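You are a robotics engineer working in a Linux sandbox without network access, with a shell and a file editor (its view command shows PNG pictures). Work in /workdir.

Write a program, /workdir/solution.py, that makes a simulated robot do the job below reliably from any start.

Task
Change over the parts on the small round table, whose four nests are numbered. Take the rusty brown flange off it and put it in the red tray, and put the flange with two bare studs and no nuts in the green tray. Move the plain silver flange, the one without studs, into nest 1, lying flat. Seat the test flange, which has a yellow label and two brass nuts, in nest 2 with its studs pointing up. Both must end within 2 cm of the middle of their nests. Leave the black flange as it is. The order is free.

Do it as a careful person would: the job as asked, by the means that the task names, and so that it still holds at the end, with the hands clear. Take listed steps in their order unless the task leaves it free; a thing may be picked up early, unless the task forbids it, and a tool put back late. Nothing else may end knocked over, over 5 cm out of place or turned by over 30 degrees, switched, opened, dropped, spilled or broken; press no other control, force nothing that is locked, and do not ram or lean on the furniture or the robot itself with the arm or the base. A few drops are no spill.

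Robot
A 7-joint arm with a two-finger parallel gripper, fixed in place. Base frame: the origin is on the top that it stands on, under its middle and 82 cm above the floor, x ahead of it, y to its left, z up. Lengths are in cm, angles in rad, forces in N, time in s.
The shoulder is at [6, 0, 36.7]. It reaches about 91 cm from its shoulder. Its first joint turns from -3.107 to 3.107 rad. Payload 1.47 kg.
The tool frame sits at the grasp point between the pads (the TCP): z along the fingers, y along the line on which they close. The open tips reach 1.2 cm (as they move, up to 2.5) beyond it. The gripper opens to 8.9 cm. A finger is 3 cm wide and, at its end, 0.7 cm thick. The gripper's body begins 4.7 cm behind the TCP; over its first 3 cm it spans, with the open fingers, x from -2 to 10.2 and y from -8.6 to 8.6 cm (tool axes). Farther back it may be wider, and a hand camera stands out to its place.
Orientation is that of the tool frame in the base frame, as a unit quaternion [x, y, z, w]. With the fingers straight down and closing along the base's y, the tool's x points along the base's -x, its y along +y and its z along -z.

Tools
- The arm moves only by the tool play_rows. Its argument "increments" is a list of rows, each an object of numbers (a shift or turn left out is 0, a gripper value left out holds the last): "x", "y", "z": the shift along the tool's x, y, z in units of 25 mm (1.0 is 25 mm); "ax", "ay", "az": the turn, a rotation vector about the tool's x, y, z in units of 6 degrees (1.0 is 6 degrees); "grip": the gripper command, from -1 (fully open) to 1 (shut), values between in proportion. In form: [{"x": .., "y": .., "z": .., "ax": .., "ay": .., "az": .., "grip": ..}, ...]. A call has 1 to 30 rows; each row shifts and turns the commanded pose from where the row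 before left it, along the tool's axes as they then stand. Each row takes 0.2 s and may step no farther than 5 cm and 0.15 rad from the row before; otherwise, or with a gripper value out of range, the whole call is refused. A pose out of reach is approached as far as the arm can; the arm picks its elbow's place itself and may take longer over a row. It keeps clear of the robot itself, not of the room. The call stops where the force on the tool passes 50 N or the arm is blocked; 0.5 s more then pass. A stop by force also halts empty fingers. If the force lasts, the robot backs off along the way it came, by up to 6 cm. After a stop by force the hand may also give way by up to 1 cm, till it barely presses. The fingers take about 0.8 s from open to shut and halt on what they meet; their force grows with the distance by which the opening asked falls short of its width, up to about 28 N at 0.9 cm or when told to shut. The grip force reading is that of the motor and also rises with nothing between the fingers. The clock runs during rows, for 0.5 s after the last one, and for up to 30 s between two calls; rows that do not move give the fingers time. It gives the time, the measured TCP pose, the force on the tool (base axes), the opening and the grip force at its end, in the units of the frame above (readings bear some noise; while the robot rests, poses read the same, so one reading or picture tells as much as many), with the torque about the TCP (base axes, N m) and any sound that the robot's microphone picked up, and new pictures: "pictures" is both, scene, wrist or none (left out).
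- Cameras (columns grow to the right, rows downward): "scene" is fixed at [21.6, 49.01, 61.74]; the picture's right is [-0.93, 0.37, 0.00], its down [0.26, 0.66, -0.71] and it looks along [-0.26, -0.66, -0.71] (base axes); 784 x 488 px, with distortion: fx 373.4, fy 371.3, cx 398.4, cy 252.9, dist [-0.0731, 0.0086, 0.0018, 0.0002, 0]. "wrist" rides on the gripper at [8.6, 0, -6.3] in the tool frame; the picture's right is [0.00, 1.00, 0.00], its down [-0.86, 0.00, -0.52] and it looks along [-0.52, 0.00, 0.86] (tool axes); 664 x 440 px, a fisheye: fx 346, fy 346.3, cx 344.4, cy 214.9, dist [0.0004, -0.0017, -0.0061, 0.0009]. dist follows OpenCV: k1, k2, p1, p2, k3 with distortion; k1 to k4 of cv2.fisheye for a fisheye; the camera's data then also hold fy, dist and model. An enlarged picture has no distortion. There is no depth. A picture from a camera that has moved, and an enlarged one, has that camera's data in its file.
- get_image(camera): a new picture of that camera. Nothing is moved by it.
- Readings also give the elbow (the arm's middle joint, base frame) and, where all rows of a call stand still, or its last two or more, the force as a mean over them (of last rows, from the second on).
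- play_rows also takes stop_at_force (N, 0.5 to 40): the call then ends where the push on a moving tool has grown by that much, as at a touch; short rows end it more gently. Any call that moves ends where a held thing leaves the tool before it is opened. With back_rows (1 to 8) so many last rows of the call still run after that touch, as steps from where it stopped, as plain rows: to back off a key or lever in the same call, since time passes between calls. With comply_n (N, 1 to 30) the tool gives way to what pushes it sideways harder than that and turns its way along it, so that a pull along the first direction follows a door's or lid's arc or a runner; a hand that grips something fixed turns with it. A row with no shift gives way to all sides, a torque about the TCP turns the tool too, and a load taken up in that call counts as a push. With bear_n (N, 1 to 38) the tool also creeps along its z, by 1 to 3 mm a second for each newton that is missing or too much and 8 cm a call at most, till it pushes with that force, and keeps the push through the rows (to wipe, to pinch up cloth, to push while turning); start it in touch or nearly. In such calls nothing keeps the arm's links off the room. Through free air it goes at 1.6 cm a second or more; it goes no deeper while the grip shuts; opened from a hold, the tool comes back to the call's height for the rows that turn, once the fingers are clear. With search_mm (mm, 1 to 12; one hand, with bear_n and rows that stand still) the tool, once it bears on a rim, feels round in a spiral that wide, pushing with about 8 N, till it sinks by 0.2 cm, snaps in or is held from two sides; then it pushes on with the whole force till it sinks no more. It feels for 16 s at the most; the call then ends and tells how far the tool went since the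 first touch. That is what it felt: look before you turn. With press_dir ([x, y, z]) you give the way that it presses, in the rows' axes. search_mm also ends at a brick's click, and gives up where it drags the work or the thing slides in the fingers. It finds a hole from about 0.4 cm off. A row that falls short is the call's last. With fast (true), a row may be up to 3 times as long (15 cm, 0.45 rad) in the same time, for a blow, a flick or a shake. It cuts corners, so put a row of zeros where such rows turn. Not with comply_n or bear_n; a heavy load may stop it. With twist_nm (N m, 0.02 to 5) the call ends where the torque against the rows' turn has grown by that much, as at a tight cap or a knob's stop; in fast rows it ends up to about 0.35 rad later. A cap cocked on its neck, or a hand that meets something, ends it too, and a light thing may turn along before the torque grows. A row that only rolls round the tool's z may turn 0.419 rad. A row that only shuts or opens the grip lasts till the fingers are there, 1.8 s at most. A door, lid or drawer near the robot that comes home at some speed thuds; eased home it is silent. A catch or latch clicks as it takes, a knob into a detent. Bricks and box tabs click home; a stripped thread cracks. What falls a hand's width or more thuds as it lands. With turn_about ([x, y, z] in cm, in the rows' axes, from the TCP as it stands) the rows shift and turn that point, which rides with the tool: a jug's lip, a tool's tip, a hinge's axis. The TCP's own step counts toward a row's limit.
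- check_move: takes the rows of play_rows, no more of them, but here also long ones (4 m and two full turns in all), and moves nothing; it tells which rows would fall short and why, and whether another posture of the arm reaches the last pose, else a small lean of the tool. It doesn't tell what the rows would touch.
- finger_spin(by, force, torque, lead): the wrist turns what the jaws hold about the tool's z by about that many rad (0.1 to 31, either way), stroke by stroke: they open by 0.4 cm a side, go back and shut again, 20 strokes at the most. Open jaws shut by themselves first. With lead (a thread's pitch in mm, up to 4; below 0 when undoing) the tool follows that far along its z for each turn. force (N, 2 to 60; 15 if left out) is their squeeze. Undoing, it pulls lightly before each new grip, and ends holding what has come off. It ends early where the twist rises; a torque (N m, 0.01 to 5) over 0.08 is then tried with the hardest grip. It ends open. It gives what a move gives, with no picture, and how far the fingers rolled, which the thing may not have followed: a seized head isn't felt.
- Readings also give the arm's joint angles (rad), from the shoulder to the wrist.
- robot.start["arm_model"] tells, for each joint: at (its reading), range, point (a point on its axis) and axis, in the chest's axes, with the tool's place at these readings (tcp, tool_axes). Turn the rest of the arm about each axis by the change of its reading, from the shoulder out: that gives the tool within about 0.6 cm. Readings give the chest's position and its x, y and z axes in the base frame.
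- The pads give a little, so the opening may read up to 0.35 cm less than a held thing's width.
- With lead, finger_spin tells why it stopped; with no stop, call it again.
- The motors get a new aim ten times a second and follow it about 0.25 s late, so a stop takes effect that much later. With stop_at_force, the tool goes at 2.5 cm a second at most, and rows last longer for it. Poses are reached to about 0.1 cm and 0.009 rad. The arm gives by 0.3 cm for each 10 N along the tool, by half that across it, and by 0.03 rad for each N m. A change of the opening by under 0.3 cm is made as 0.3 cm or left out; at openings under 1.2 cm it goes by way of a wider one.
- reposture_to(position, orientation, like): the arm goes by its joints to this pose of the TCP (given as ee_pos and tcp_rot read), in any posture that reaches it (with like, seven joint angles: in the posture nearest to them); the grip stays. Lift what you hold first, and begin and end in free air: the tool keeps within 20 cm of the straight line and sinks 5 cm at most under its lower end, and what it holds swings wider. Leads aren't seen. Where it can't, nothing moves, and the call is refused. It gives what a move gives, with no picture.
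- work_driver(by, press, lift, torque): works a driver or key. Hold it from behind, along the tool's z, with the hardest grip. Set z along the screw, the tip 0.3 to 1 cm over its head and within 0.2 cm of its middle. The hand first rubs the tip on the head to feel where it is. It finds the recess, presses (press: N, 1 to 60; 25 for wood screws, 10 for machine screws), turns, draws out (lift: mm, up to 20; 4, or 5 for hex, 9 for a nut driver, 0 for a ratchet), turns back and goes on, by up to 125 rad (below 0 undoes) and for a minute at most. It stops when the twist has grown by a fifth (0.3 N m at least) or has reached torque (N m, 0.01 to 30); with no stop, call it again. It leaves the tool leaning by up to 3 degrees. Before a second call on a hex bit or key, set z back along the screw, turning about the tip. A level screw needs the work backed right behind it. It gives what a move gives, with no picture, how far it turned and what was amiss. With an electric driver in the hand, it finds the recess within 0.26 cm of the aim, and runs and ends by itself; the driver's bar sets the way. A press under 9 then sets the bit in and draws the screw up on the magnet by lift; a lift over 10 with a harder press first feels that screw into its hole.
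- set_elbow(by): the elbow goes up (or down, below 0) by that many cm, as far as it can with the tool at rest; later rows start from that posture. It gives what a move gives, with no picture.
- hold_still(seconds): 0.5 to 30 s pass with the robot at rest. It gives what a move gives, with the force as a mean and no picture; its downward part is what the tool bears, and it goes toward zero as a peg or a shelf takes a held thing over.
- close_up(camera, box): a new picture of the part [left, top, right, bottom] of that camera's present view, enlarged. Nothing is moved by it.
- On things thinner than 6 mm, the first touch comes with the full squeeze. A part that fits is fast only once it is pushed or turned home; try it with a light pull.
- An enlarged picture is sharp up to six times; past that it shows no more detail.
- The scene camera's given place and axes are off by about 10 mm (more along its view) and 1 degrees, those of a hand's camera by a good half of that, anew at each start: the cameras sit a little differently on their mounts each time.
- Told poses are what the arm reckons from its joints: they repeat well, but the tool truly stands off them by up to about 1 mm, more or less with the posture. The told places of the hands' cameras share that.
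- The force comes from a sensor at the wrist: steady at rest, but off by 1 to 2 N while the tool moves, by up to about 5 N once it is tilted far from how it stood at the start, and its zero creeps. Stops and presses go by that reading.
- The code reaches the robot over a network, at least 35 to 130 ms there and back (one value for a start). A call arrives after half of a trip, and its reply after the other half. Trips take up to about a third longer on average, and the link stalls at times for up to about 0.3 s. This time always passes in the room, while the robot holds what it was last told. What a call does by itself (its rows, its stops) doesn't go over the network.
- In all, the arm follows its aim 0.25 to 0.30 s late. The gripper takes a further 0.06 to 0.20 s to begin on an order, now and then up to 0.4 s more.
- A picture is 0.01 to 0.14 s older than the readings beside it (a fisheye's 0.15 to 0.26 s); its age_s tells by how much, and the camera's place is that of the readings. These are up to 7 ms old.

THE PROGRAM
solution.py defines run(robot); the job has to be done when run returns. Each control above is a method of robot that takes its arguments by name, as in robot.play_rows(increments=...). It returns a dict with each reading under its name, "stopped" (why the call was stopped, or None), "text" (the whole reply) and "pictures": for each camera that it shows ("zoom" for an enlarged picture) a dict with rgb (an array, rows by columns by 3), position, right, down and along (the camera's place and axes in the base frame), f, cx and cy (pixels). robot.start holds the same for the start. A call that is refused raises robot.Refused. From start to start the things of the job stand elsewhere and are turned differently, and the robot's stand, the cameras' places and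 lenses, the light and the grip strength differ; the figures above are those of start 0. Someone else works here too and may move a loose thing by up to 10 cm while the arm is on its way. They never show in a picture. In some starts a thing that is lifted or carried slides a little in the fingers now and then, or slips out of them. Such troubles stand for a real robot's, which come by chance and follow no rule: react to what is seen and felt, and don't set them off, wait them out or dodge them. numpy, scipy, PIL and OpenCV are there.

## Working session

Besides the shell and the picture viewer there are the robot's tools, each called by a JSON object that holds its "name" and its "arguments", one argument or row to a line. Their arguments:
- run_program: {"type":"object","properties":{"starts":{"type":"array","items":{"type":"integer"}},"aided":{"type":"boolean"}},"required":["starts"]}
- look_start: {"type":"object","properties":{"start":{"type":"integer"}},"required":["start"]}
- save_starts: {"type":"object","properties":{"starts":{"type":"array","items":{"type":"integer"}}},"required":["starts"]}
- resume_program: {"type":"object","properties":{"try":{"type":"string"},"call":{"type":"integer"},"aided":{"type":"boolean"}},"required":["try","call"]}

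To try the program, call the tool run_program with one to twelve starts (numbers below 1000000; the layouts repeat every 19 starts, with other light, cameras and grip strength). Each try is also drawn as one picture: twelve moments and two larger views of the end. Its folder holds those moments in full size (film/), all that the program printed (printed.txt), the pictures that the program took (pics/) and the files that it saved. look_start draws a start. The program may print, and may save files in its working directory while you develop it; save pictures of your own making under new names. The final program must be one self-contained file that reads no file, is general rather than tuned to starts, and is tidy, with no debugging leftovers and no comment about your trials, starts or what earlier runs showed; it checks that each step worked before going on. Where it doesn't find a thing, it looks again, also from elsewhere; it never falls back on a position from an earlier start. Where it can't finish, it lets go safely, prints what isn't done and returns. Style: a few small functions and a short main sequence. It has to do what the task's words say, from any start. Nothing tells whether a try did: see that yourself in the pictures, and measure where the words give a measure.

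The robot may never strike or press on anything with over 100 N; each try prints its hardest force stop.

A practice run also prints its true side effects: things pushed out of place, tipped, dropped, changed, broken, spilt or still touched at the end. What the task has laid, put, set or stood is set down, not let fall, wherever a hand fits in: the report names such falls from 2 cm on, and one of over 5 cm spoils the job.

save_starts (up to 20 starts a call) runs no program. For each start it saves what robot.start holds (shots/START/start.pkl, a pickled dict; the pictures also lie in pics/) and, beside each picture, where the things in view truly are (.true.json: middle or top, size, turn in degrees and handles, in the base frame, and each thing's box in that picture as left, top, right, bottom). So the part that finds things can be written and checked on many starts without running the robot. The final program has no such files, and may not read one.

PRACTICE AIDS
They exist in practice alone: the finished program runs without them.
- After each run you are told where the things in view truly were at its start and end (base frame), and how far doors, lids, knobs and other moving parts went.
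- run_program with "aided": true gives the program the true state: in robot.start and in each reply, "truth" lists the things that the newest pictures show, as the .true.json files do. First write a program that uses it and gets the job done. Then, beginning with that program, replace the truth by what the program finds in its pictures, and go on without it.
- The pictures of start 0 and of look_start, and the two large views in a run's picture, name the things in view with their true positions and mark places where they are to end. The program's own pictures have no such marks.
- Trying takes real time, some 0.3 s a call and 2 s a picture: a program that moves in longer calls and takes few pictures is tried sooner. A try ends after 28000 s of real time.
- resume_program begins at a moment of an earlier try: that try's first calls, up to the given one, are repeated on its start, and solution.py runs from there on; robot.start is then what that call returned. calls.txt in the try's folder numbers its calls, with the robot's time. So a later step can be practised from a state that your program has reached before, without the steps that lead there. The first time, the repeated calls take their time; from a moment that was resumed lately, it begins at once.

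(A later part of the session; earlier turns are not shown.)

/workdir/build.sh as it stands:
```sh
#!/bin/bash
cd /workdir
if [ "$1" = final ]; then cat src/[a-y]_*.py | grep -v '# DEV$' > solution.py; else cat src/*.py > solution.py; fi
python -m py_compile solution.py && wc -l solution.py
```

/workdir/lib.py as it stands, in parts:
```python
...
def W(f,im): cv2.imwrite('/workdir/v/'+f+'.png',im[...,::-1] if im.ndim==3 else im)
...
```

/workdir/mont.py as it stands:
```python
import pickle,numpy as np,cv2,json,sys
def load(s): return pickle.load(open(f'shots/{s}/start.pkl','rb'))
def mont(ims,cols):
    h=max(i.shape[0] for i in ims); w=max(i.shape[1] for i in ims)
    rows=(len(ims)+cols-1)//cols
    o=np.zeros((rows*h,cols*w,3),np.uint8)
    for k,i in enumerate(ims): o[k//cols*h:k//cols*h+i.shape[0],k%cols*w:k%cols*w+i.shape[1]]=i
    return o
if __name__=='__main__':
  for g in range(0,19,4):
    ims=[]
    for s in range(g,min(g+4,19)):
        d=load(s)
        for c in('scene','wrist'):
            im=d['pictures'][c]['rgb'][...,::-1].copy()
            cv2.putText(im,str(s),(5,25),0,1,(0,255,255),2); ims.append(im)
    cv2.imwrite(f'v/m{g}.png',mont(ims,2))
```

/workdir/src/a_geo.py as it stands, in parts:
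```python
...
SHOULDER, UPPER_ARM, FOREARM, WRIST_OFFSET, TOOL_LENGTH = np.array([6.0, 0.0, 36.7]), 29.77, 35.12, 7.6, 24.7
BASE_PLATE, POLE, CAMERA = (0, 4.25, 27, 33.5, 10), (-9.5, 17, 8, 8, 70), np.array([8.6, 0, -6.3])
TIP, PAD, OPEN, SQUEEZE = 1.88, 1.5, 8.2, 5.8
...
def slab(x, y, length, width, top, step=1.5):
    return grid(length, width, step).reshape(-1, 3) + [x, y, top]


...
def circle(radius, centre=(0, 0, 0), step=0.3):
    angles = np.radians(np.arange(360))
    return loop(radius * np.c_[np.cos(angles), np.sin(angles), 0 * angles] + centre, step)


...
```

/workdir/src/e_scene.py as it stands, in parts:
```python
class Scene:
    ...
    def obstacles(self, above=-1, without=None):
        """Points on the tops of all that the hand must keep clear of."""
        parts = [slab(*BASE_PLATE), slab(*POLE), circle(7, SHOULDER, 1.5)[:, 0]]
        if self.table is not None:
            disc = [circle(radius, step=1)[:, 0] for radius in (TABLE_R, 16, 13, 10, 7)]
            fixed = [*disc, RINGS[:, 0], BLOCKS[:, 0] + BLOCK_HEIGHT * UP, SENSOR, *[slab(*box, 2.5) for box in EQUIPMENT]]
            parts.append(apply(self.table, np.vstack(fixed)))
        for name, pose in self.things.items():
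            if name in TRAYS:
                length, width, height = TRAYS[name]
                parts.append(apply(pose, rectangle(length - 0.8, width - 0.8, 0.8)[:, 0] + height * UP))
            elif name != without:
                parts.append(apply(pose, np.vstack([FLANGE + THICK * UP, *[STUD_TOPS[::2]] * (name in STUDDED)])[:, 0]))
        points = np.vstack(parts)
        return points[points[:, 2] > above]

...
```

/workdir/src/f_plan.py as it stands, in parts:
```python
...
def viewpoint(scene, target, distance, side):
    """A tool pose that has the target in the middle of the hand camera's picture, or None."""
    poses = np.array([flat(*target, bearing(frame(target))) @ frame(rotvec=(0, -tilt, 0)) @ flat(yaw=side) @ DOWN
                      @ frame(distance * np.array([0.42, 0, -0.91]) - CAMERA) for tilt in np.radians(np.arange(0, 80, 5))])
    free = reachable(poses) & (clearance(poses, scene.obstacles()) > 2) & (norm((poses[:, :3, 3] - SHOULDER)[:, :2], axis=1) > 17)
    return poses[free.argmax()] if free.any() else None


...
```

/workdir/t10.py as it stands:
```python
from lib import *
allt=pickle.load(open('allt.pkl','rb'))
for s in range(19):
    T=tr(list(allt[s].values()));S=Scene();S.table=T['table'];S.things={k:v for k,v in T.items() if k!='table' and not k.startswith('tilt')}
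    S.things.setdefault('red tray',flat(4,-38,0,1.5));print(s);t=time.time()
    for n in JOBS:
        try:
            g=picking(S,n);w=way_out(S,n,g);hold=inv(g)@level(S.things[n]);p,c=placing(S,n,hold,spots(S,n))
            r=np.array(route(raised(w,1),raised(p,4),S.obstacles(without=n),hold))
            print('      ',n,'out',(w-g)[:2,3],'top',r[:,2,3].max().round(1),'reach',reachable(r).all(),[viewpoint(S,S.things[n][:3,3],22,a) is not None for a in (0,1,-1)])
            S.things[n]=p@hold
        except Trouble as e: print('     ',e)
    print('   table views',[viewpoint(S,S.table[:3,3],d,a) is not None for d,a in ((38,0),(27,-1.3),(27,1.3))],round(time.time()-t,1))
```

View /workdir/v/a.png

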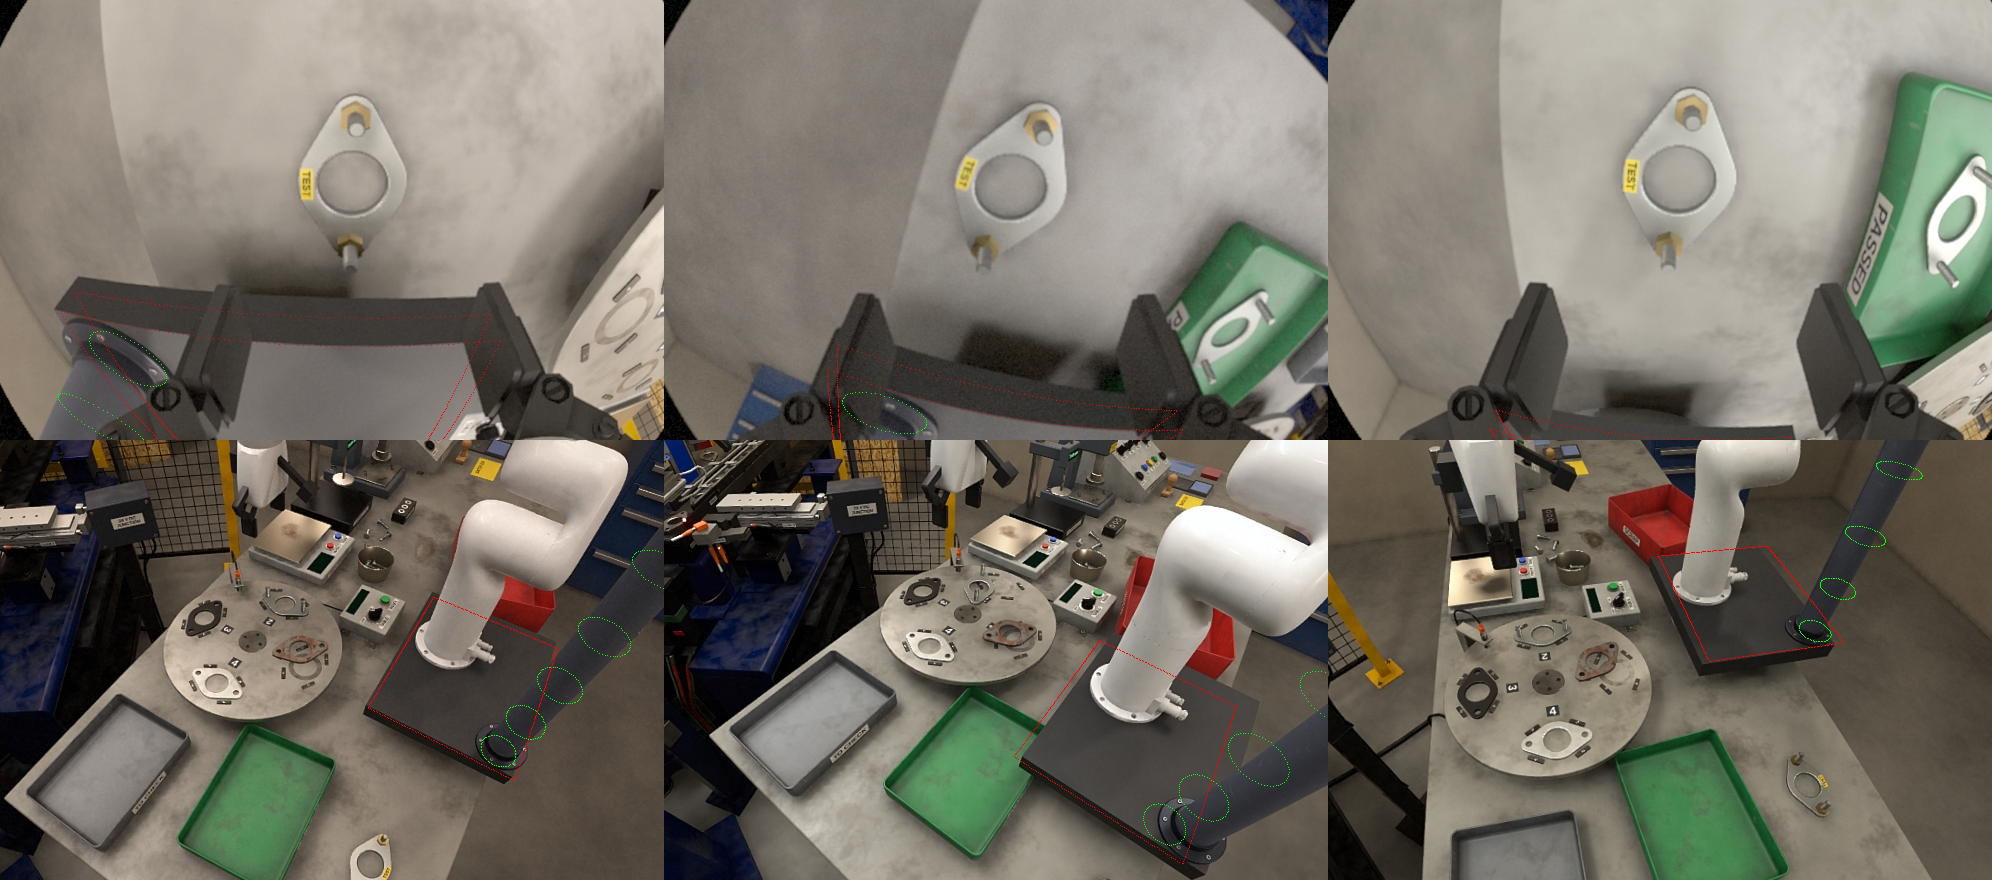

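```bash
cd /workdir && python - <<'EOF'
s=open('src/a_geo.py').read()
s=s.replace("(-9.5, 17, 8, 8, 70)","(-10.2, 16.9, 70)")
open('src/a_geo.py','w').write(s)
s=open('src/e_scene.py').read()
s=s.replace("slab(*POLE)","circle(3, POLE, 1)[:, 0]")
open('src/e_scene.py','w').write(s)
s=open('src/f_plan.py').read()
s=s.replace("for tilt in np.radians(np.arange(0, 80, 5))])","for tilt in np.radians([0, -10, -20, *range(5, 80, 5)])])")
open('src/f_plan.py','w').write(s)
EOF
./build.sh; python t10.py | grep -i false
```

```text
855 solution.py
```

{"name": "run_program", "arguments": {
  "starts": [0,7],
  "aided": true
}}

```text
start 0: the program ran to its end; ended at 1272 s after 469 calls; force stops 0; side effects: studded flange tipped; studded flange was dropped, not set down; picture: runs/007_start0/film.png
truly, at the start (base frame, cm): rusty flange middle [30.9, -2.6, 7.4], turned -126.0 degrees; red scrap tray top [6.0, -34.2, 0.3], turned 104.0 degrees; zinc-plated flange middle [41.5, 10.3, 7.1], turned 180.0 degrees; round table nest one top [28.7, -2.5, 6.8], turned -90.0 degrees; bare studded flange middle [44.7, -11.2, 8.8], turned 116.0 degrees; green tray top [20.8, 23.4, 0.3], turned -88.0 degrees; studded test flange middle [-6.1, 31.6, 1.7], turned -90.0 degrees; round table nest two top [41.5, -15.3, 6.8], turned 0.0 degrees; blackened flange middle [54.3, -2.5, 7.1], turned 90.0 degrees; small round table middle [41.5, -2.5, 6.2], turned to -0.0 degrees (shut 0.0, open 360.0); grey tray middle [50.0, 34.0, 2.0], turned -90.0 degrees; green tray middle [20.8, 23.4, 2.0], turned -88.0 degrees
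truly, at the end (base frame, cm): rusty flange middle [7.6, -35.4, 0.7], turned 104.0 degrees; red scrap tray top [6.0, -34.2, 0.3], turned 104.0 degrees; zinc-plated flange middle [28.8, -2.6, 7.1], turned 91.0 degrees; round table nest one top [28.7, -2.5, 6.8], turned -90.0 degrees; bare studded flange middle [20.8, 24.9, 2.1], turned -88.0 degrees; green tray top [20.7, 23.4, 0.3], turned -88.0 degrees; studded test flange middle [37.7, 18.4, 1.6], turned -119.0 degrees; round table nest two top [41.5, -15.3, 6.8], turned 0.0 degrees; blackened flange middle [54.3, -2.5, 7.1], turned 90.0 degrees; red scrap tray middle [6.0, -34.2, 4.5], turned 104.0 degrees; round table index button middle [23.1, -30.9, 4.5], slid to -0.0 (shut 0.0, open 0.4); round table power switch middle [23.1, -24.8, 5.2], turned to 0.0 degrees (shut 0.0, open 90.0)
truly, parts that move: small round table turns from 0 (shut) to 360 (open) degrees: -0 at the start, -0 to -0 on the way, 0 at the end; round table power switch turns from 0 (shut) to 90 (open) degrees: 0 at the start, 0 to 0 on the way, 0 at the end; round table index button slides from 0 (shut) to 4 (open) mm: -0 at the start, -0 to -0 on the way, -0 at the end; scale pan slides from 0 (shut) to 8 (open) mm: -0 at the start, -0 to -0 on the way, -0 at the end; scale power button slides from 0 (shut) to 4 (open) mm: -0 at the start, -0 to -0 on the way, -0 at the end; scale tare button slides from 0 (shut) to 4 (open) mm: -0 at the start, -0 to -0 on the way, -0 at the end; gauge plunger slides from 0 (shut) to 70 (open) mm: 0 at the start, 0 to 0 on the way, 0 at the end
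  157 ! stopped in row 13: the held thing left the tool; the commanded pose is now the measured one [] [29.42, -2.28, 12.59] [0.0, -0.4, -0.1] [0.152, -0.321, -0.349, 3.0
  157 Trouble: the flange slipped out
  285 ! stopped in row 17: the held thing left the tool; the commanded pose is now the measured one [] [35.79, 21.04, 12.61] [-0.1, 0.0, -0.4] [0.297, 0.093, 0.307, 2.635
  285 Trouble: the flange slipped out
  389 Trouble: the test flange is nowhere to be seen
  494 Trouble: the test flange is nowhere to be seen
  602 Trouble: the test flange is nowhere to be seen
  720 Trouble: the test flange is nowhere to be seen
  825 Trouble: the test flange is nowhere to be seen
  930 Trouble: the test flange is nowhere to be seen
 1036 Trouble: the test flange is nowhere to be seen
 1142 Trouble: the test flange is nowhere to be seen
 1260 Trouble: the test flange is nowhere to be seen
 1272 Not done: the test flange is not in nest 2.

start 7: the program ran to its end; ended at 528 s after 264 calls; force stops 0; side effects: rusty flange was dropped, not set down; rusty flange was let fall 9 cm into its place; picture: runs/007_start7/film.png
truly, at the start (base frame, cm): rusty flange middle [31.3, 13.2, 7.1], turned -41.0 degrees; red scrap tray top [2.5, -32.1, 0.3], turned -12.0 degrees; zinc-plated flange middle [41.5, 30.3, 7.1], turned 180.0 degrees; round table nest one top [28.7, 17.5, 6.8], turned -90.0 degrees; bare studded flange middle [44.5, 8.4, 8.7], turned -97.0 degrees; green tray top [3.4, 55.8, 0.3], turned -86.0 degrees; studded test flange middle [5.3, 25.5, 1.7], turned -90.0 degrees; round table nest two top [41.5, 4.7, 6.8], turned 0.0 degrees; blackened flange middle [54.3, 17.5, 7.1], turned 90.0 degrees; small round table middle [41.5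, 17.5, 6.2], turned to 0.0 degrees (shut 0.0, open 360.0); brass nut middle [5.3, 30.1, 1.0], turned -90.0 degrees; brass nut middle [5.3, 20.9, 1.0], turned -90.0 degrees; round table power switch middle [23.1, -4.8, 5.2], turned to 0.0 degrees (shut 0.0, open 90.0); grey tray middle [50.0, 54.0, 2.0], turned -90.0 degrees
truly, at the end (base frame, cm): rusty flange middle [24.6, -27.7, 0.3], turned -72.0 degrees; red scrap tray top [2.5, -32.1, 0.3], turned -12.0 degrees; zinc-plated flange middle [28.8, 17.4, 7.1], turned -91.0 degrees; round table nest one top [28.7, 17.5, 6.8], turned -90.0 degrees; bare studded flange middle [3.3, 57.1, 2.1], turned 94.0 degrees; green tray top [3.4, 55.8, 0.3], turned -86.0 degrees; studded test flange middle [41.7, 4.8, 8.5], turned 180.0 degrees; round table nest two top [41.5, 4.7, 6.8], turned 0.0 degrees; blackened flange middle [54.3, 17.5, 7.1], turned 90.0 degrees; brass nut middle [46.3, 4.8, 7.8], turned 180.0 degrees; brass nut middle [37.1, 4.8, 7.8], turned 180.0 degrees; small round table middle [41.5, 17.5, 6.2], turned to 0.0 degrees (shut 0.0, open 360.0); round table power switch middle [23.1, -4.8, 5.2], turned to 0.0 degrees (shut 0.0, open 90.0); scale pan middle [54.2, -20.0, 4.9], slid to -0.0 (shut 0.0, open 0.8); round table index button middle [23.1, -10.9, 4.5], slid to -0.0 (shut 0.0, open 0.4)
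truly, parts that move: small round table turns from 0 (shut) to 360 (open) degrees: 0 at the start, 0 to 0 on the way, 0 at the end; round table power switch turns from 0 (shut) to 90 (open) degrees: 0 at the start, 0 to 0 on the way, 0 at the end; round table index button slides from 0 (shut) to 4 (open) mm: -0 at the start, -0 to -0 on the way, -0 at the end; scale pan slides from 0 (shut) to 8 (open) mm: -0 at the start, -0 to -0 on the way, -0 at the end; scale power button slides from 0 (shut) to 4 (open) mm: -0 at the start, -0 to -0 on the way, -0 at the end; gauge plunger slides from 0 (shut) to 70 (open) mm: 0 at the start, 0 to 0 on the way, 0 at the end; scale tare button slides from 0 (shut) to 4 (open) mm: -0 at the start, -0 to -0 on the way, -0 at the end
   58 ! stopped in row 19: the held thing left the tool; the commanded pose is now the measured one [] [20.33, -26.5, 13.56] [-0.1, -0.4, -0.1] [-0.529, -0.147, -0.593, 2
   58 Trouble: the flange slipped out
   81 Trouble: the hand touched something on its way down
  102 Trouble: the hand touched something on its way down
  122 Trouble: the hand touched something on its way down
  168 ! stopped in row 19: the held thing left the tool; the commanded pose is now the measured one [] [23.06, 48.85, 13.42] [-0.3, 0.3, -0.1] [0.389, 0.702, 0.916, 1.995
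  168 Trouble: the flange slipped out
  203 ! stopped in row 4: the held thing left the tool; the commanded pose is now the measured one [] [20.52, 52.46, 11.89] [-0.7, 0.0, -0.4] [1.428, 0.555, -0.131, 1.93,
  203 Trouble: the flange slipped out
  275 ! stopped in row 10: the held thing left the tool; the commanded pose is now the measured one [] [32.85, 21.26, 12.51] [-0.1, 0.3, 0.3] [0.843, 0.035, -0.169, 2.71,
  275 Trouble: the flange slipped out
  418 Trouble: the hand touched something on its way down
  439 Trouble: the hand touched something on its way down
  460 Trouble: the hand touched something on its way down
  481 Trouble: the hand touched something on its way down
  528 Not done: the rusty flange is not in red tray.
```

```bash
cd /workdir && cat >> lib.py <<'EOF'
def getlog(run):
    log=pickle.load(open(f'/workdir/runs/{run}/log.pkl','rb'))
    for l in log: l['pic']['rgb']=cv2.imdecode(l['pic']['rgb'],1)
    return log
def show(run,idx,cols=3,k=1,f='a'):
    log=getlog(run);ims=[]
    for i in idx:
        im=log[i]['pic']['rgb'].copy();cv2.putText(im,f"{i} {log[i]['tag'][:40]} t={log[i]['time']:.0f}",(5,18),0,.55,(255,255,0),2)
        ims.append(cv2.resize(im,None,fx=k,fy=k,interpolation=cv2.INTER_AREA))
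    W(f,mont(ims,cols))
EOF
sed -n '/^  2[6-9][0-9]/p;/^  30[0-9]/p' runs/007_start0/log.txt | cut -c1-190 | head -24; echo; sed -n '/^   [4-9][0-9]/p' runs/007_start7/log.txt | cut -c1-190 | head -34
```

```text
  264   pic 44 find<transfer [6.05, 48.32, 34.54, 90.0, 0.11] elbow [6.81, 6.29, 65.81] J [0.9, 0.0, 0.7, 1.9, -0.0, 1.2, 0.0]
  269   pic 45 find<transfer [-6.22, 32.35, 13.89, 110.36, 0.36] elbow [3.9, 4.61, 66.0] J [1.1, -0.0, 0.9, 2.7, 0.0, 0.4, -0.0]
  269     find [-5.97, 31.51, 0.04, 90.47, 1.69]
  269 > pick ['test flange']
  269    grasp cost 0.5 [ -6.   31.5   1.9 -29.3   0. ]
  276   pic 46 pick<transfer [-5.99, 31.5, 3.22, 81.56, 0.23] elbow [6.29, 17.21, 61.0] J [1.5, 0.4, 0.3, 2.6, -0.9, 0.2, 1.2]
  282 > place ['test flange']
  282 > check_hold []
  282   pic 47 check_hold<place<transfer [-5.98, 31.38, 3.76, 81.56, 0.11] elbow [6.47, 16.7, 61.41] J [1.4, 0.4, 0.3, 2.6, -0.9, 0.2, 1.2]
  282     check_hold ([-0.07, 0.08, 2.03, -6.59, 1.44], 7.2, [-0.1, -0.2, -2.8])
  285 ! stopped in row 17: the held thing left the tool; the commanded pose is now the measured one [] [35.79, 21.04, 12.61] [-0.1, 0.0, -0.4] [0.297, 0.093, 0.307, 2.635, -0.063, 0.415, 0.1
  285 Trouble: the flange slipped out
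  285 > let_go []
  298   pic 48 inspect_goal<transfer [43.82, -16.13, 24.31, -22.96, 0.26] elbow [8.19, -2.3, 66.3] J [0.1, -0.1, -0.5, 2.4, -0.1, 0.8, 0.0]
  298 > find ['test flange']
  302   pic 49 find<transfer [36.4, 21.38, 13.64, 34.91, 0.32] elbow [12.09, 4.21, 65.52] J [0.6, 0.1, 0.1, 2.6, -0.0, 0.5, 0.0]
  306   pic 50 find<transfer [35.61, 25.01, 21.0, 92.51, 0.57] elbow [7.9, 1.89, 66.32] J [0.6, -0.1, 0.1, 2.5, 0.0, 0.7, -0.9]

   40   pic 4 find<transfer [31.87, 13.57, 21.01, 27.77, 0.46] elbow [-0.29, -4.11, 65.48] J [0.5, -0.4, -0.1, 2.8, -0.0, 0.7, 0.0]
   40     find [31.29, 13.15, 6.91, 139.18, 1.32]
   40 > pick ['rusty flange']
   40    grasp cost 0.2 [ 31.3  13.2   8.7 -68.3   0. ]
   48   pic 5 pick<transfer [31.29, 13.19, 10.07, -41.22, 0.16] elbow [10.39, 2.41, 66.02] J [0.3, -0.0, 0.2, 2.9, 0.0, 0.2, 1.2]
   54 > place ['rusty flange']
   54 > check_hold []
   54   pic 6 check_hold<place<transfer [31.16, 13.13, 10.5, -40.6, 0.11] elbow [9.61, 2.21, 66.2] J [0.3, -0.0, 0.2, 2.9, 0.0, 0.3, 1.2]
   54     check_hold ([-0.0, 0.15, 1.9, -179.2, 0.41], 7.11, [-0.3, -0.3, -2.0])
   58 ! stopped in row 19: the held thing left the tool; the commanded pose is now the measured one [] [20.33, -26.5, 13.56] [-0.1, -0.4, -0.1] [-0.529, -0.147, -0.593, 2.845, -0.188, 0.426,
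   58 Trouble: the flange slipped out
   58 > let_go []
   66 > find ['red tray']
   69   pic 7 find<inspect_goal<transfer [1.5, -41.04, 32.0, -96.16, 0.32] elbow [4.01, 0.4, 66.39] J [-1.3, -0.2, -0.4, 2.3, -0.1, 1.1, 0.1]
   69     find [2.49, -32.06, 0.0, 168.21, 0.0]
   69 > find ['rusty flange']
   73   pic 8 find<transfer [20.72, -27.05, 13.76, -61.75, 0.11] elbow [6.6, -1.9, 66.41] J [-1.0, -0.1, -0.1, 2.8, -0.0, 0.4, 0.0]
   76   pic 9 find<transfer [24.95, -28.41, 13.8, -56.31, 0.26] elbow [8.7, -4.09, 66.11] J [-0.9, -0.0, -0.1, 2.7, 0.0, 0.4, -0.0]
   76     find [24.61, -27.85, 0.08, 109.04, 1.76]
   76 > pick ['rusty flange']
   76    grasp cost 39.9 [ 25.  -28.2   1.9  11.1   0. ]
   81     felt short 3.31 [24.94, -28.22, 6.54] [-0.7, -0.6, 1.5]
   81   pic 10 pick<transfer [24.94, -28.22, 6.54, -45.03, 0.26] elbow [13.11, -10.59, 63.6] J [-1.0, 0.3, 0.0, 2.7, 0.0, 0.2, -0.2]
   81 Trouble: the hand touched something on its way down
   81 > let_go []
   89 > find ['red tray']
   92   pic 11 find<inspect_goal<transfer [1.52, -41.08, 31.96, -96.16, 0.26] elbow [3.79, 0.11, 66.38] J [-1.3, -0.2, -0.4, 2.2, -0.1, 1.1, 0.1]
   92     find [2.51, -32.08, 0.0, 168.22, 0.0]
   92 > find ['rusty flange']
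   96   pic 12 find<transfer [24.88, -28.48, 13.72, -56.46, 0.11] elbow [8.71, -4.09, 66.1] J [-0.9, -0.0, -0.1, 2.7, 0.0, 0.4, 0.0]
   96     find [24.6, -27.82, 0.06, 109.3, 1.8]
   96 > pick ['rusty flange']
   96    grasp cost 40.8 [ 25.  -28.2   1.9  11.4   0. ]
```

```bash
cd /workdir && ls && wc -l src/* && cat build.sh && cat src/a_geo.py src/b_see.py src/c_table.py
```

```text
__pycache__
aided.py
aided_full.py
allt.pkl
base.py
build.sh
dev.py
lib.py
mont.py
mot.py
mount0.npy
pics
plans.py
plot.py
runs
shots
solution.py
src
start0
t1.py
t10.py
t11.py
t2.py
t3.py
t4.py
t5.py
t6.py
t7.py
t8.py
t9.py
tri.py
v
vis.py
  159 src/a_geo.py
   96 src/b_see.py
   38 src/c_table.py
   63 src/d_things.py
   58 src/e_scene.py
  138 src/f_plan.py
   59 src/g_arm.py
  193 src/h_job.py
   51 src/z_debug.py
  855 total
#!/bin/bash
cd /workdir
if [ "$1" = final ]; then cat src/[a-y]_*.py | grep -v '# DEV$' > solution.py; else cat src/*.py > solution.py; fi
python -m py_compile solution.py && wc -l solution.py
"""Changes over the flanges on the round table. Lengths are in cm, angles in rad, poses are 4x4 matrices."""
import contextlib
import itertools

import cv2
import numpy as np
from numpy.linalg import inv, norm
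from scipy.optimize import least_squares
from scipy.spatial.transform import Rotation

JOBS = {"rusty flange": "red tray", "bare-studded flange": "green tray", "plain flange": "nest 1", "test flange": "nest 2"}
NESTS = {"nest 1": 1, "nest 2": 2}
TRAYS = {"red tray": (30.0, 22.0, 9.0), "green tray": (26.0, 19.0, 4.0)}
STUDDED = ("bare-studded flange", "test flange")

# The parts. A flange's origin is the middle of its underside, with x along it; the table's x points to nest 1.
TABLE_Z, TABLE_R, NEST_R, TAG_R, TAG_SIZE, HUB_R, HUB_HEIGHT = 6.8, 19.0, 12.8, 6.6, 2.2, 3.0, 0.3
BLOCK_AT, BLOCK_SIZE, BLOCK_HEIGHT, TRAY_FLOOR = (3.77, 2.84), (2.8, 0.7), 0.4, 0.4
THICK, BODY_R, BORE_R, END_R, STUD_X, STUD_R, STUD_TOP = 0.6, 3.55, 2.28, 1.3, 4.6, 0.5, 3.4
FLANK = np.arcsin((BODY_R - END_R) / STUD_X)
# Equipment to keep clear of, as x, y, length, width, top: control box, scale, cup and gauge in the table's frame.
EQUIPMENT = [(17, 25, 13, 13, -1), (-9, 37.5, 23, 19, -1.5), (10.5, 40.5, 9, 9, -1.5), (-13, 85, 18, 64, 28)]

# The robot. The hand is a set of boxes in the tool frame: x and y ranges, and how far along z each one reaches.
SHOULDER, UPPER_ARM, FOREARM, WRIST_OFFSET, TOOL_LENGTH = np.array([6.0, 0.0, 36.7]), 29.77, 35.12, 7.6, 24.7
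BASE_PLATE, POLE, CAMERA = (0, 4.25, 27, 33.5, 10), (-10.2, 16.9, 70), np.array([8.6, 0, -6.3])
TIP, PAD, OPEN, SQUEEZE = 1.88, 1.5, 8.2, 5.8
HAND = np.array([[-1.5, 1.5, 3.55, 4.85, TIP], [-1.5, 1.5, -4.85, -3.55, TIP], [-1.5, 1.5, -5.4, 5.4, 1.1],
                 [-2, 2, -6.8, 6.8, -2.1], [-2.6, 2.6, -8.5, 8.5, -3.8], [0, 10.8, -1.9, 1.9, -5.0],
                 [-4, 4, -6.5, 6.5, -7.7], [-6.7, 0, -1.9, 1.9, -7.6], [-5, 5, -6.5, 6.5, -13]])
FOOTPRINT = np.array([[-5.9, 5.9, -1.3, 1.3, 0], [-4.4, 4.4, -2.5, 2.5, 0], [-2.4, 2.4, -3.55, 3.55, 0]])


class Trouble(Exception):
    """A step did not work out."""


# ---------------------------------------------------------------- geometry

def frame(position=(0, 0, 0), rotvec=(0, 0, 0)):
    pose = np.eye(4)
    pose[:3, :3], pose[:3, 3] = Rotation.from_rotvec(rotvec).as_matrix(), position
    return pose


def flat(x=0, y=0, z=0, yaw=0):
    return frame((x, y, z), (0, 0, yaw))


def apply(pose, points):
    return np.asarray(points) @ np.swapaxes(pose[..., :3, :3], -1, -2) + pose[..., None, :3, 3]


def wrap(angle):
    return (angle + np.pi) % (2 * np.pi) - np.pi


def heading(pose):
    return np.arctan2(pose[..., 1, 0], pose[..., 0, 0])


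def bearing(pose):
    return np.arctan2(pose[..., 1, 3] - SHOULDER[1], pose[..., 0, 3] - SHOULDER[0])


def level(pose):
    return flat(*pose[:3, 3], heading(pose))


def raised(pose, height):
    return flat(z=height) @ pose


def apart(a, b):
    return norm(a[:3, 3] - b[:3, 3])


def grid(length, width, step):
    x, y = np.meshgrid(*[np.linspace(-size / 2, size / 2, round(size / step) + 1) for size in (length, width)])
    return np.stack([x, y, 0 * x], -1)


def slab(x, y, length, width, top, step=1.5):
    return grid(length, width, step).reshape(-1, 3) + [x, y, top]


def loop(corners, step):
    """A closed polygon as short segments, an array of shape (n, 2, 3)."""
    corners = np.vstack([corners, corners[:1]])
    way = np.r_[0, np.cumsum(norm(np.diff(corners, axis=0), axis=1))]
    count = round(way[-1] / step)
    at = (np.arange(count)[:, None] + [0.5, 0.55]) * way[-1] / count
    return np.stack([np.interp(at, way, corners[:, i]) for i in range(3)], -1)


def circle(radius, centre=(0, 0, 0), step=0.3):
    angles = np.radians(np.arange(360))
    return loop(radius * np.c_[np.cos(angles), np.sin(angles), 0 * angles] + centre, step)


def rectangle(length, width, step=0.3):
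    return loop(np.array([[1, 1, 0], [-1, 1, 0], [-1, -1, 0], [1, -1, 0]]) * [length / 2, width / 2, 0], step)


def hull(*outlines):
    points = np.vstack(outlines)[:, 0]
    return loop(points[cv2.convexHull(points[:, :2].astype("f4"), returnPoints=False)[:, 0]], 0.3)


def nest(number):
    return flat(yaw=(number - 1) * np.pi / 2) @ flat(NEST_R, yaw=np.pi / 2)


def tag(number):
    return nest(number) @ flat(y=NEST_R - TAG_R)


UP, DOWN = np.array([0.0, 0.0, 1.0]), frame(rotvec=(np.pi, 0, 0))
STUDS = np.array([[-STUD_X, 0, 0], [STUD_X, 0, 0]])
OUTLINE = hull(circle(BODY_R, step=0.05), *[circle(END_R, stud, 0.05) for stud in STUDS])
FLANGE = np.vstack([OUTLINE, circle(BORE_R)[:, ::-1]])
HOLES = np.vstack([circle(0.55, stud + THICK * UP, 0.15) for stud in STUDS])
STUD_TOPS = np.vstack([circle(STUD_R, stud + STUD_TOP * UP, 0.15) for stud in STUDS])
RINGS = np.vstack([circle(TABLE_R, step=0.6), circle(HUB_R, HUB_HEIGHT * UP)])
TAGS = np.vstack([apply(tag(n), rectangle(TAG_SIZE, TAG_SIZE, 0.275)) for n in (1, 2, 3, 4)])
BLOCKS = np.vstack([apply(nest(n) @ flat(i * BLOCK_AT[0], j * BLOCK_AT[1], 0, -i * j * FLANK), rectangle(*BLOCK_SIZE, 0.35))
                    for n in (1, 2, 3, 4) for i in (-1, 1) for j in (-1, 1)])
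SENSOR = apply(flat(yaw=0.75 * np.pi), np.vstack([slab(18.4, 0, 8.6, 2.4, 2.9, 0.8), slab(15.3, 0, 1.4, 1.4, 6.9, 0.7),
                                                  slab(19.6, 0, 7.2, 0.8, 8.4, 0.8)]))


# ---------------------------------------------------------------- the edges that a part shows to an eye

def facing(walls, eye):
    return np.cross(walls[:, 1] - walls[:, 0], eye - walls[:, 0])[:, 2] < 0


def silhouette(walls, height, eye):
    return walls + ~facing(walls, eye)[:, None, None] * height * UP


def table_edges(eye):
    return np.vstack([RINGS, TAGS, silhouette(BLOCKS, BLOCK_HEIGHT, eye)])


def flange_edges(eye):
    return np.vstack([FLANGE + THICK * UP, FLANGE[facing(FLANGE, eye)]])


def hole_edges(eye):
    """The far rims of the bolt holes, which studs would hide."""
    return HOLES[~facing(HOLES, eye)]


def stud_edges(eye):
    shank = (np.arange(1.5, 3.2, 0.15)[:, None, None] + [[0], [0.02]]) * UP
    across = np.cross(eye - STUDS, UP)
    across *= STUD_R / norm(across, axis=1, keepdims=True)
    return np.vstack([STUD_TOPS, *[shank + foot for foot in (*STUDS + across, *STUDS - across)]])


# ---------------------------------------------------------------- laying models on pictures

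def edge_tensor(rgb):
    """Per pixel, the products xx, xy and yy of the colour gradient; 1 is about the faintest edge that counts."""
    smooth = cv2.GaussianBlur(np.sqrt(rgb.astype("f4") + 10), None, 0.7)
    x, y = (np.atleast_3d(cv2.Sobel(smooth, -1, *order)) for order in ((1, 0), (0, 1)))
    return np.dstack([(x * x).sum(-1), (x * y).sum(-1), (y * y).sum(-1)]) / 3


class View:
    """A picture with its camera; mount corrects the camera's told pose."""

    def __init__(self, picture, mount=np.eye(4)):
        self.picture, self.mount, self.rgb, self.tensor = picture, mount, picture["rgb"], edge_tensor(picture["rgb"])
        told = np.eye(4)
        told[:3] = np.transpose([picture[key] for key in ("right", "down", "along", "position")])
        self.pose = told @ mount

    def project(self, points):
        lens = self.picture
        x, y, z = np.moveaxis((points - self.pose[:3, 3]) @ self.pose[:3, :3], -1, 0)
        r = np.hypot(x, y) + 1e-9
        angle, k = np.arctan2(r, z), lens.get("dist", np.zeros(4))
        if lens.get("model") == "fisheye":
            bent = angle * np.polyval([*k[3::-1], 1], np.minimum(angle, 1.2) ** 2)
        else:
            bent = np.tan(np.minimum(angle, 1.1))
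            bent = bent * np.polyval([k[1], k[0], 1], bent ** 2)
        return np.stack([lens["cx"] + lens["f"] * bent * x / r, lens["cy"] + lens.get("fy", lens["f"]) * bent * y / r], -1)

    def sample(self, points):
        return cv2.remap(self.rgb, self.project(points).astype("f4"), None, cv2.INTER_LINEAR)

    def eye(self, pose):
        return (inv(pose) @ self.pose)[:3, 3]

    def edges_near(self, segments, reach):
        """For each segment: its pixel, its normal, the way along that to the edge beside it, and how sure that is."""
        pixels, ahead = np.moveaxis(self.project(segments), 1, 0)
        normals = (ahead - pixels)[:, ::-1] * [1, -1] / (norm(ahead - pixels, axis=1, keepdims=True) + 1e-9)
        steps = np.linspace(-3, 3, 25) * reach
        probes = pixels[:, None] + steps[:, None] * normals[:, None]
        xx, xy, yy = np.moveaxis(cv2.remap(self.tensor, probes.astype("f4"), None, cv2.INTER_CUBIC), -1, 0)
        across = xx * normals[:, :1] ** 2 + 2 * xy * normals[:, :1] * normals[:, 1:] + yy * normals[:, 1:] ** 2
        peaks = (across >= np.roll(across, 1, 1)) & (across >= np.roll(across, -1, 1))
        weights = peaks * np.clip(across / (abs(xx + yy) + 1), 0, 1) ** 3 * np.exp(-0.5 * (steps / reach) ** 2)
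        return pixels, normals, weights @ steps / (weights.sum(1) + 1e-9), weights.max(1)

    def support(self, model, pose, reach=1.2):
        """The share of the model's edges that the picture shows at this pose."""
        return self.edges_near(apply(pose, model(self.eye(pose))), reach)[3].mean()


def refine(views, model, start, spread, reaches=(4, 4, 3, 3, 2, 2, 1.5, 1.5, 1, 1)):
    """The pose, within about spread (shift, turn) of start, that lays the model on the pictures' edges."""
    def posed(x):
        return start @ frame(x[:3], x[3:])

    x, tiny = np.zeros(6), 1e-4
    for reach in reaches:
        pose, nudged = posed(x), np.array([posed(x + nudge) for nudge in tiny * np.eye(6)])
        rows, wanted = [np.diag(2 * reach / np.array(spread))], [-2 * reach * x / spread]
        for view in views:
            segments = model(view.eye(pose))
            pixels, normals, offsets, weights = view.edges_near(apply(pose, segments), reach)
            slopes = ((view.project(apply(nudged, segments[:, 0])) - pixels) * normals).sum(-1) / tiny
            rows.append((slopes * np.sqrt(weights)).T)
            wanted.append(offsets * np.sqrt(weights))
        x = x + np.linalg.lstsq(np.vstack(rows), np.concatenate(wanted), rcond=None)[0]
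    return posed(x)


def matches(view, segments, centre, size, yaws, count=1):
    """The level poses, within a square round centre, at which an outline fits the picture best."""
    cell = 0.3
    span = int(norm(segments[..., :2], axis=-1).max() / cell) + 2
    points = grid(*[2 * cell * (round(size / 2 / cell) + span)] * 2, cell) + centre
    pixels = cv2.resize(view.project(points).astype("f4"), None, fx=3, fy=3)
    xx, xy, yy = np.moveaxis(edge_tensor(cv2.remap(view.rgb, pixels, None, cv2.INTER_LINEAR)), -1, 0)
    inside = ((pixels > 3) & (pixels < np.array(view.rgb.shape[1::-1]) - 4)).all(-1)
    directions = np.dstack([xx - yy, 2 * xy]) * (inside / (xx + yy + 1))[..., None]
    directions = cv2.resize(cv2.GaussianBlur(directions, None, 1.2), points.shape[1::-1], interpolation=cv2.INTER_AREA)
    scores = []
    for yaw in yaws:
        turned = apply(flat(yaw=yaw), segments)[..., :2]
        column, row = (np.round(turned[:, 0] / cell).astype(int) + span).T
        angle = 2 * np.arctan2(*(turned[:, 1] - turned[:, 0]).T[::-1])
        template = np.zeros((2 * span + 1, 2 * span + 1, 2), "f4")
        np.add.at(template, (row, column), -np.c_[np.cos(angle), np.sin(angle)])
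        scores.append(cv2.matchTemplate(directions, template, cv2.TM_CCORR))
    best, turn = np.max(scores, 0), np.argmax(scores, 0)
    peaks = np.argwhere(best == cv2.dilate(best, np.ones((13, 13))))
    peaks = peaks[np.argsort(-best[tuple(peaks.T)])[:count]]
    return [flat(*points[row + span, column + span], yaws[turn[row, column]]) for row, column in peaks]


# ---------------------------------------------------------------- finding the things

def table_in(view, near, size):
    """The table's pose, up to quarter turns, and the share of its edges that show."""
    middle = matches(view, RINGS, [*near[:2], TABLE_Z], size, [0])[0]
    pose = matches(view, table_edges(view.eye(middle)), middle[:3, 3], 3, np.radians(np.arange(0, 90, 2)))[0]
    pose = refine([view], table_edges, pose, [1, 1, 1, 0.03, 0.03, 0.05])
    return pose, view.support(table_edges, pose)


def calibrate(views, poses):
    """The error of the hand camera's mount and the table pose with which the table's poses in all views agree."""
    first, marks = flat(*poses[0][:2, 3], TABLE_Z, heading(poses[0])), BLOCKS[::8, 0]

    def unpack(x):
        return frame(x[:3], x[3:6]), first @ flat(x[6], x[7], 0, x[8])

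    def misfit(x):
        (mount, table), errors = unpack(x), [x[:6] * [1, 1, 1, 50, 50, 50]]
        for view, pose in zip(views, poses):
            quarter = flat(yaw=np.round((heading(table) - heading(pose)) / (np.pi / 2)) * np.pi / 2)
            shown = view.pose @ inv(view.pose @ mount) @ table
            errors.append((view.project(apply(shown, marks)) - view.project(apply(pose @ quarter, marks))).ravel())
        return np.concatenate(errors)

    return unpack(least_squares(misfit, np.zeros(9), x_scale="jac").x)


def legibility(views, table):
    """How well the tags read 1, 2, 3, 4 with the table at this pose."""
    total = 0
    for number, view in itertools.product((1, 2, 3, 4), views):
        glyph = cv2.putText(np.zeros((35, 31), "u1"), str(number), (1, 31), cv2.FONT_HERSHEY_SIMPLEX, 1.4, 255, 5)
        patch = view.sample(apply(table @ tag(number), grid(TAG_SIZE, TAG_SIZE, 0.05)[::-1]))[..., 1]
        total += max(cv2.matchTemplate(patch, cv2.GaussianBlur(glyph, None, 1.5), cv2.TM_CCOEFF_NORMED).max(), 0) ** 3
    return total
```

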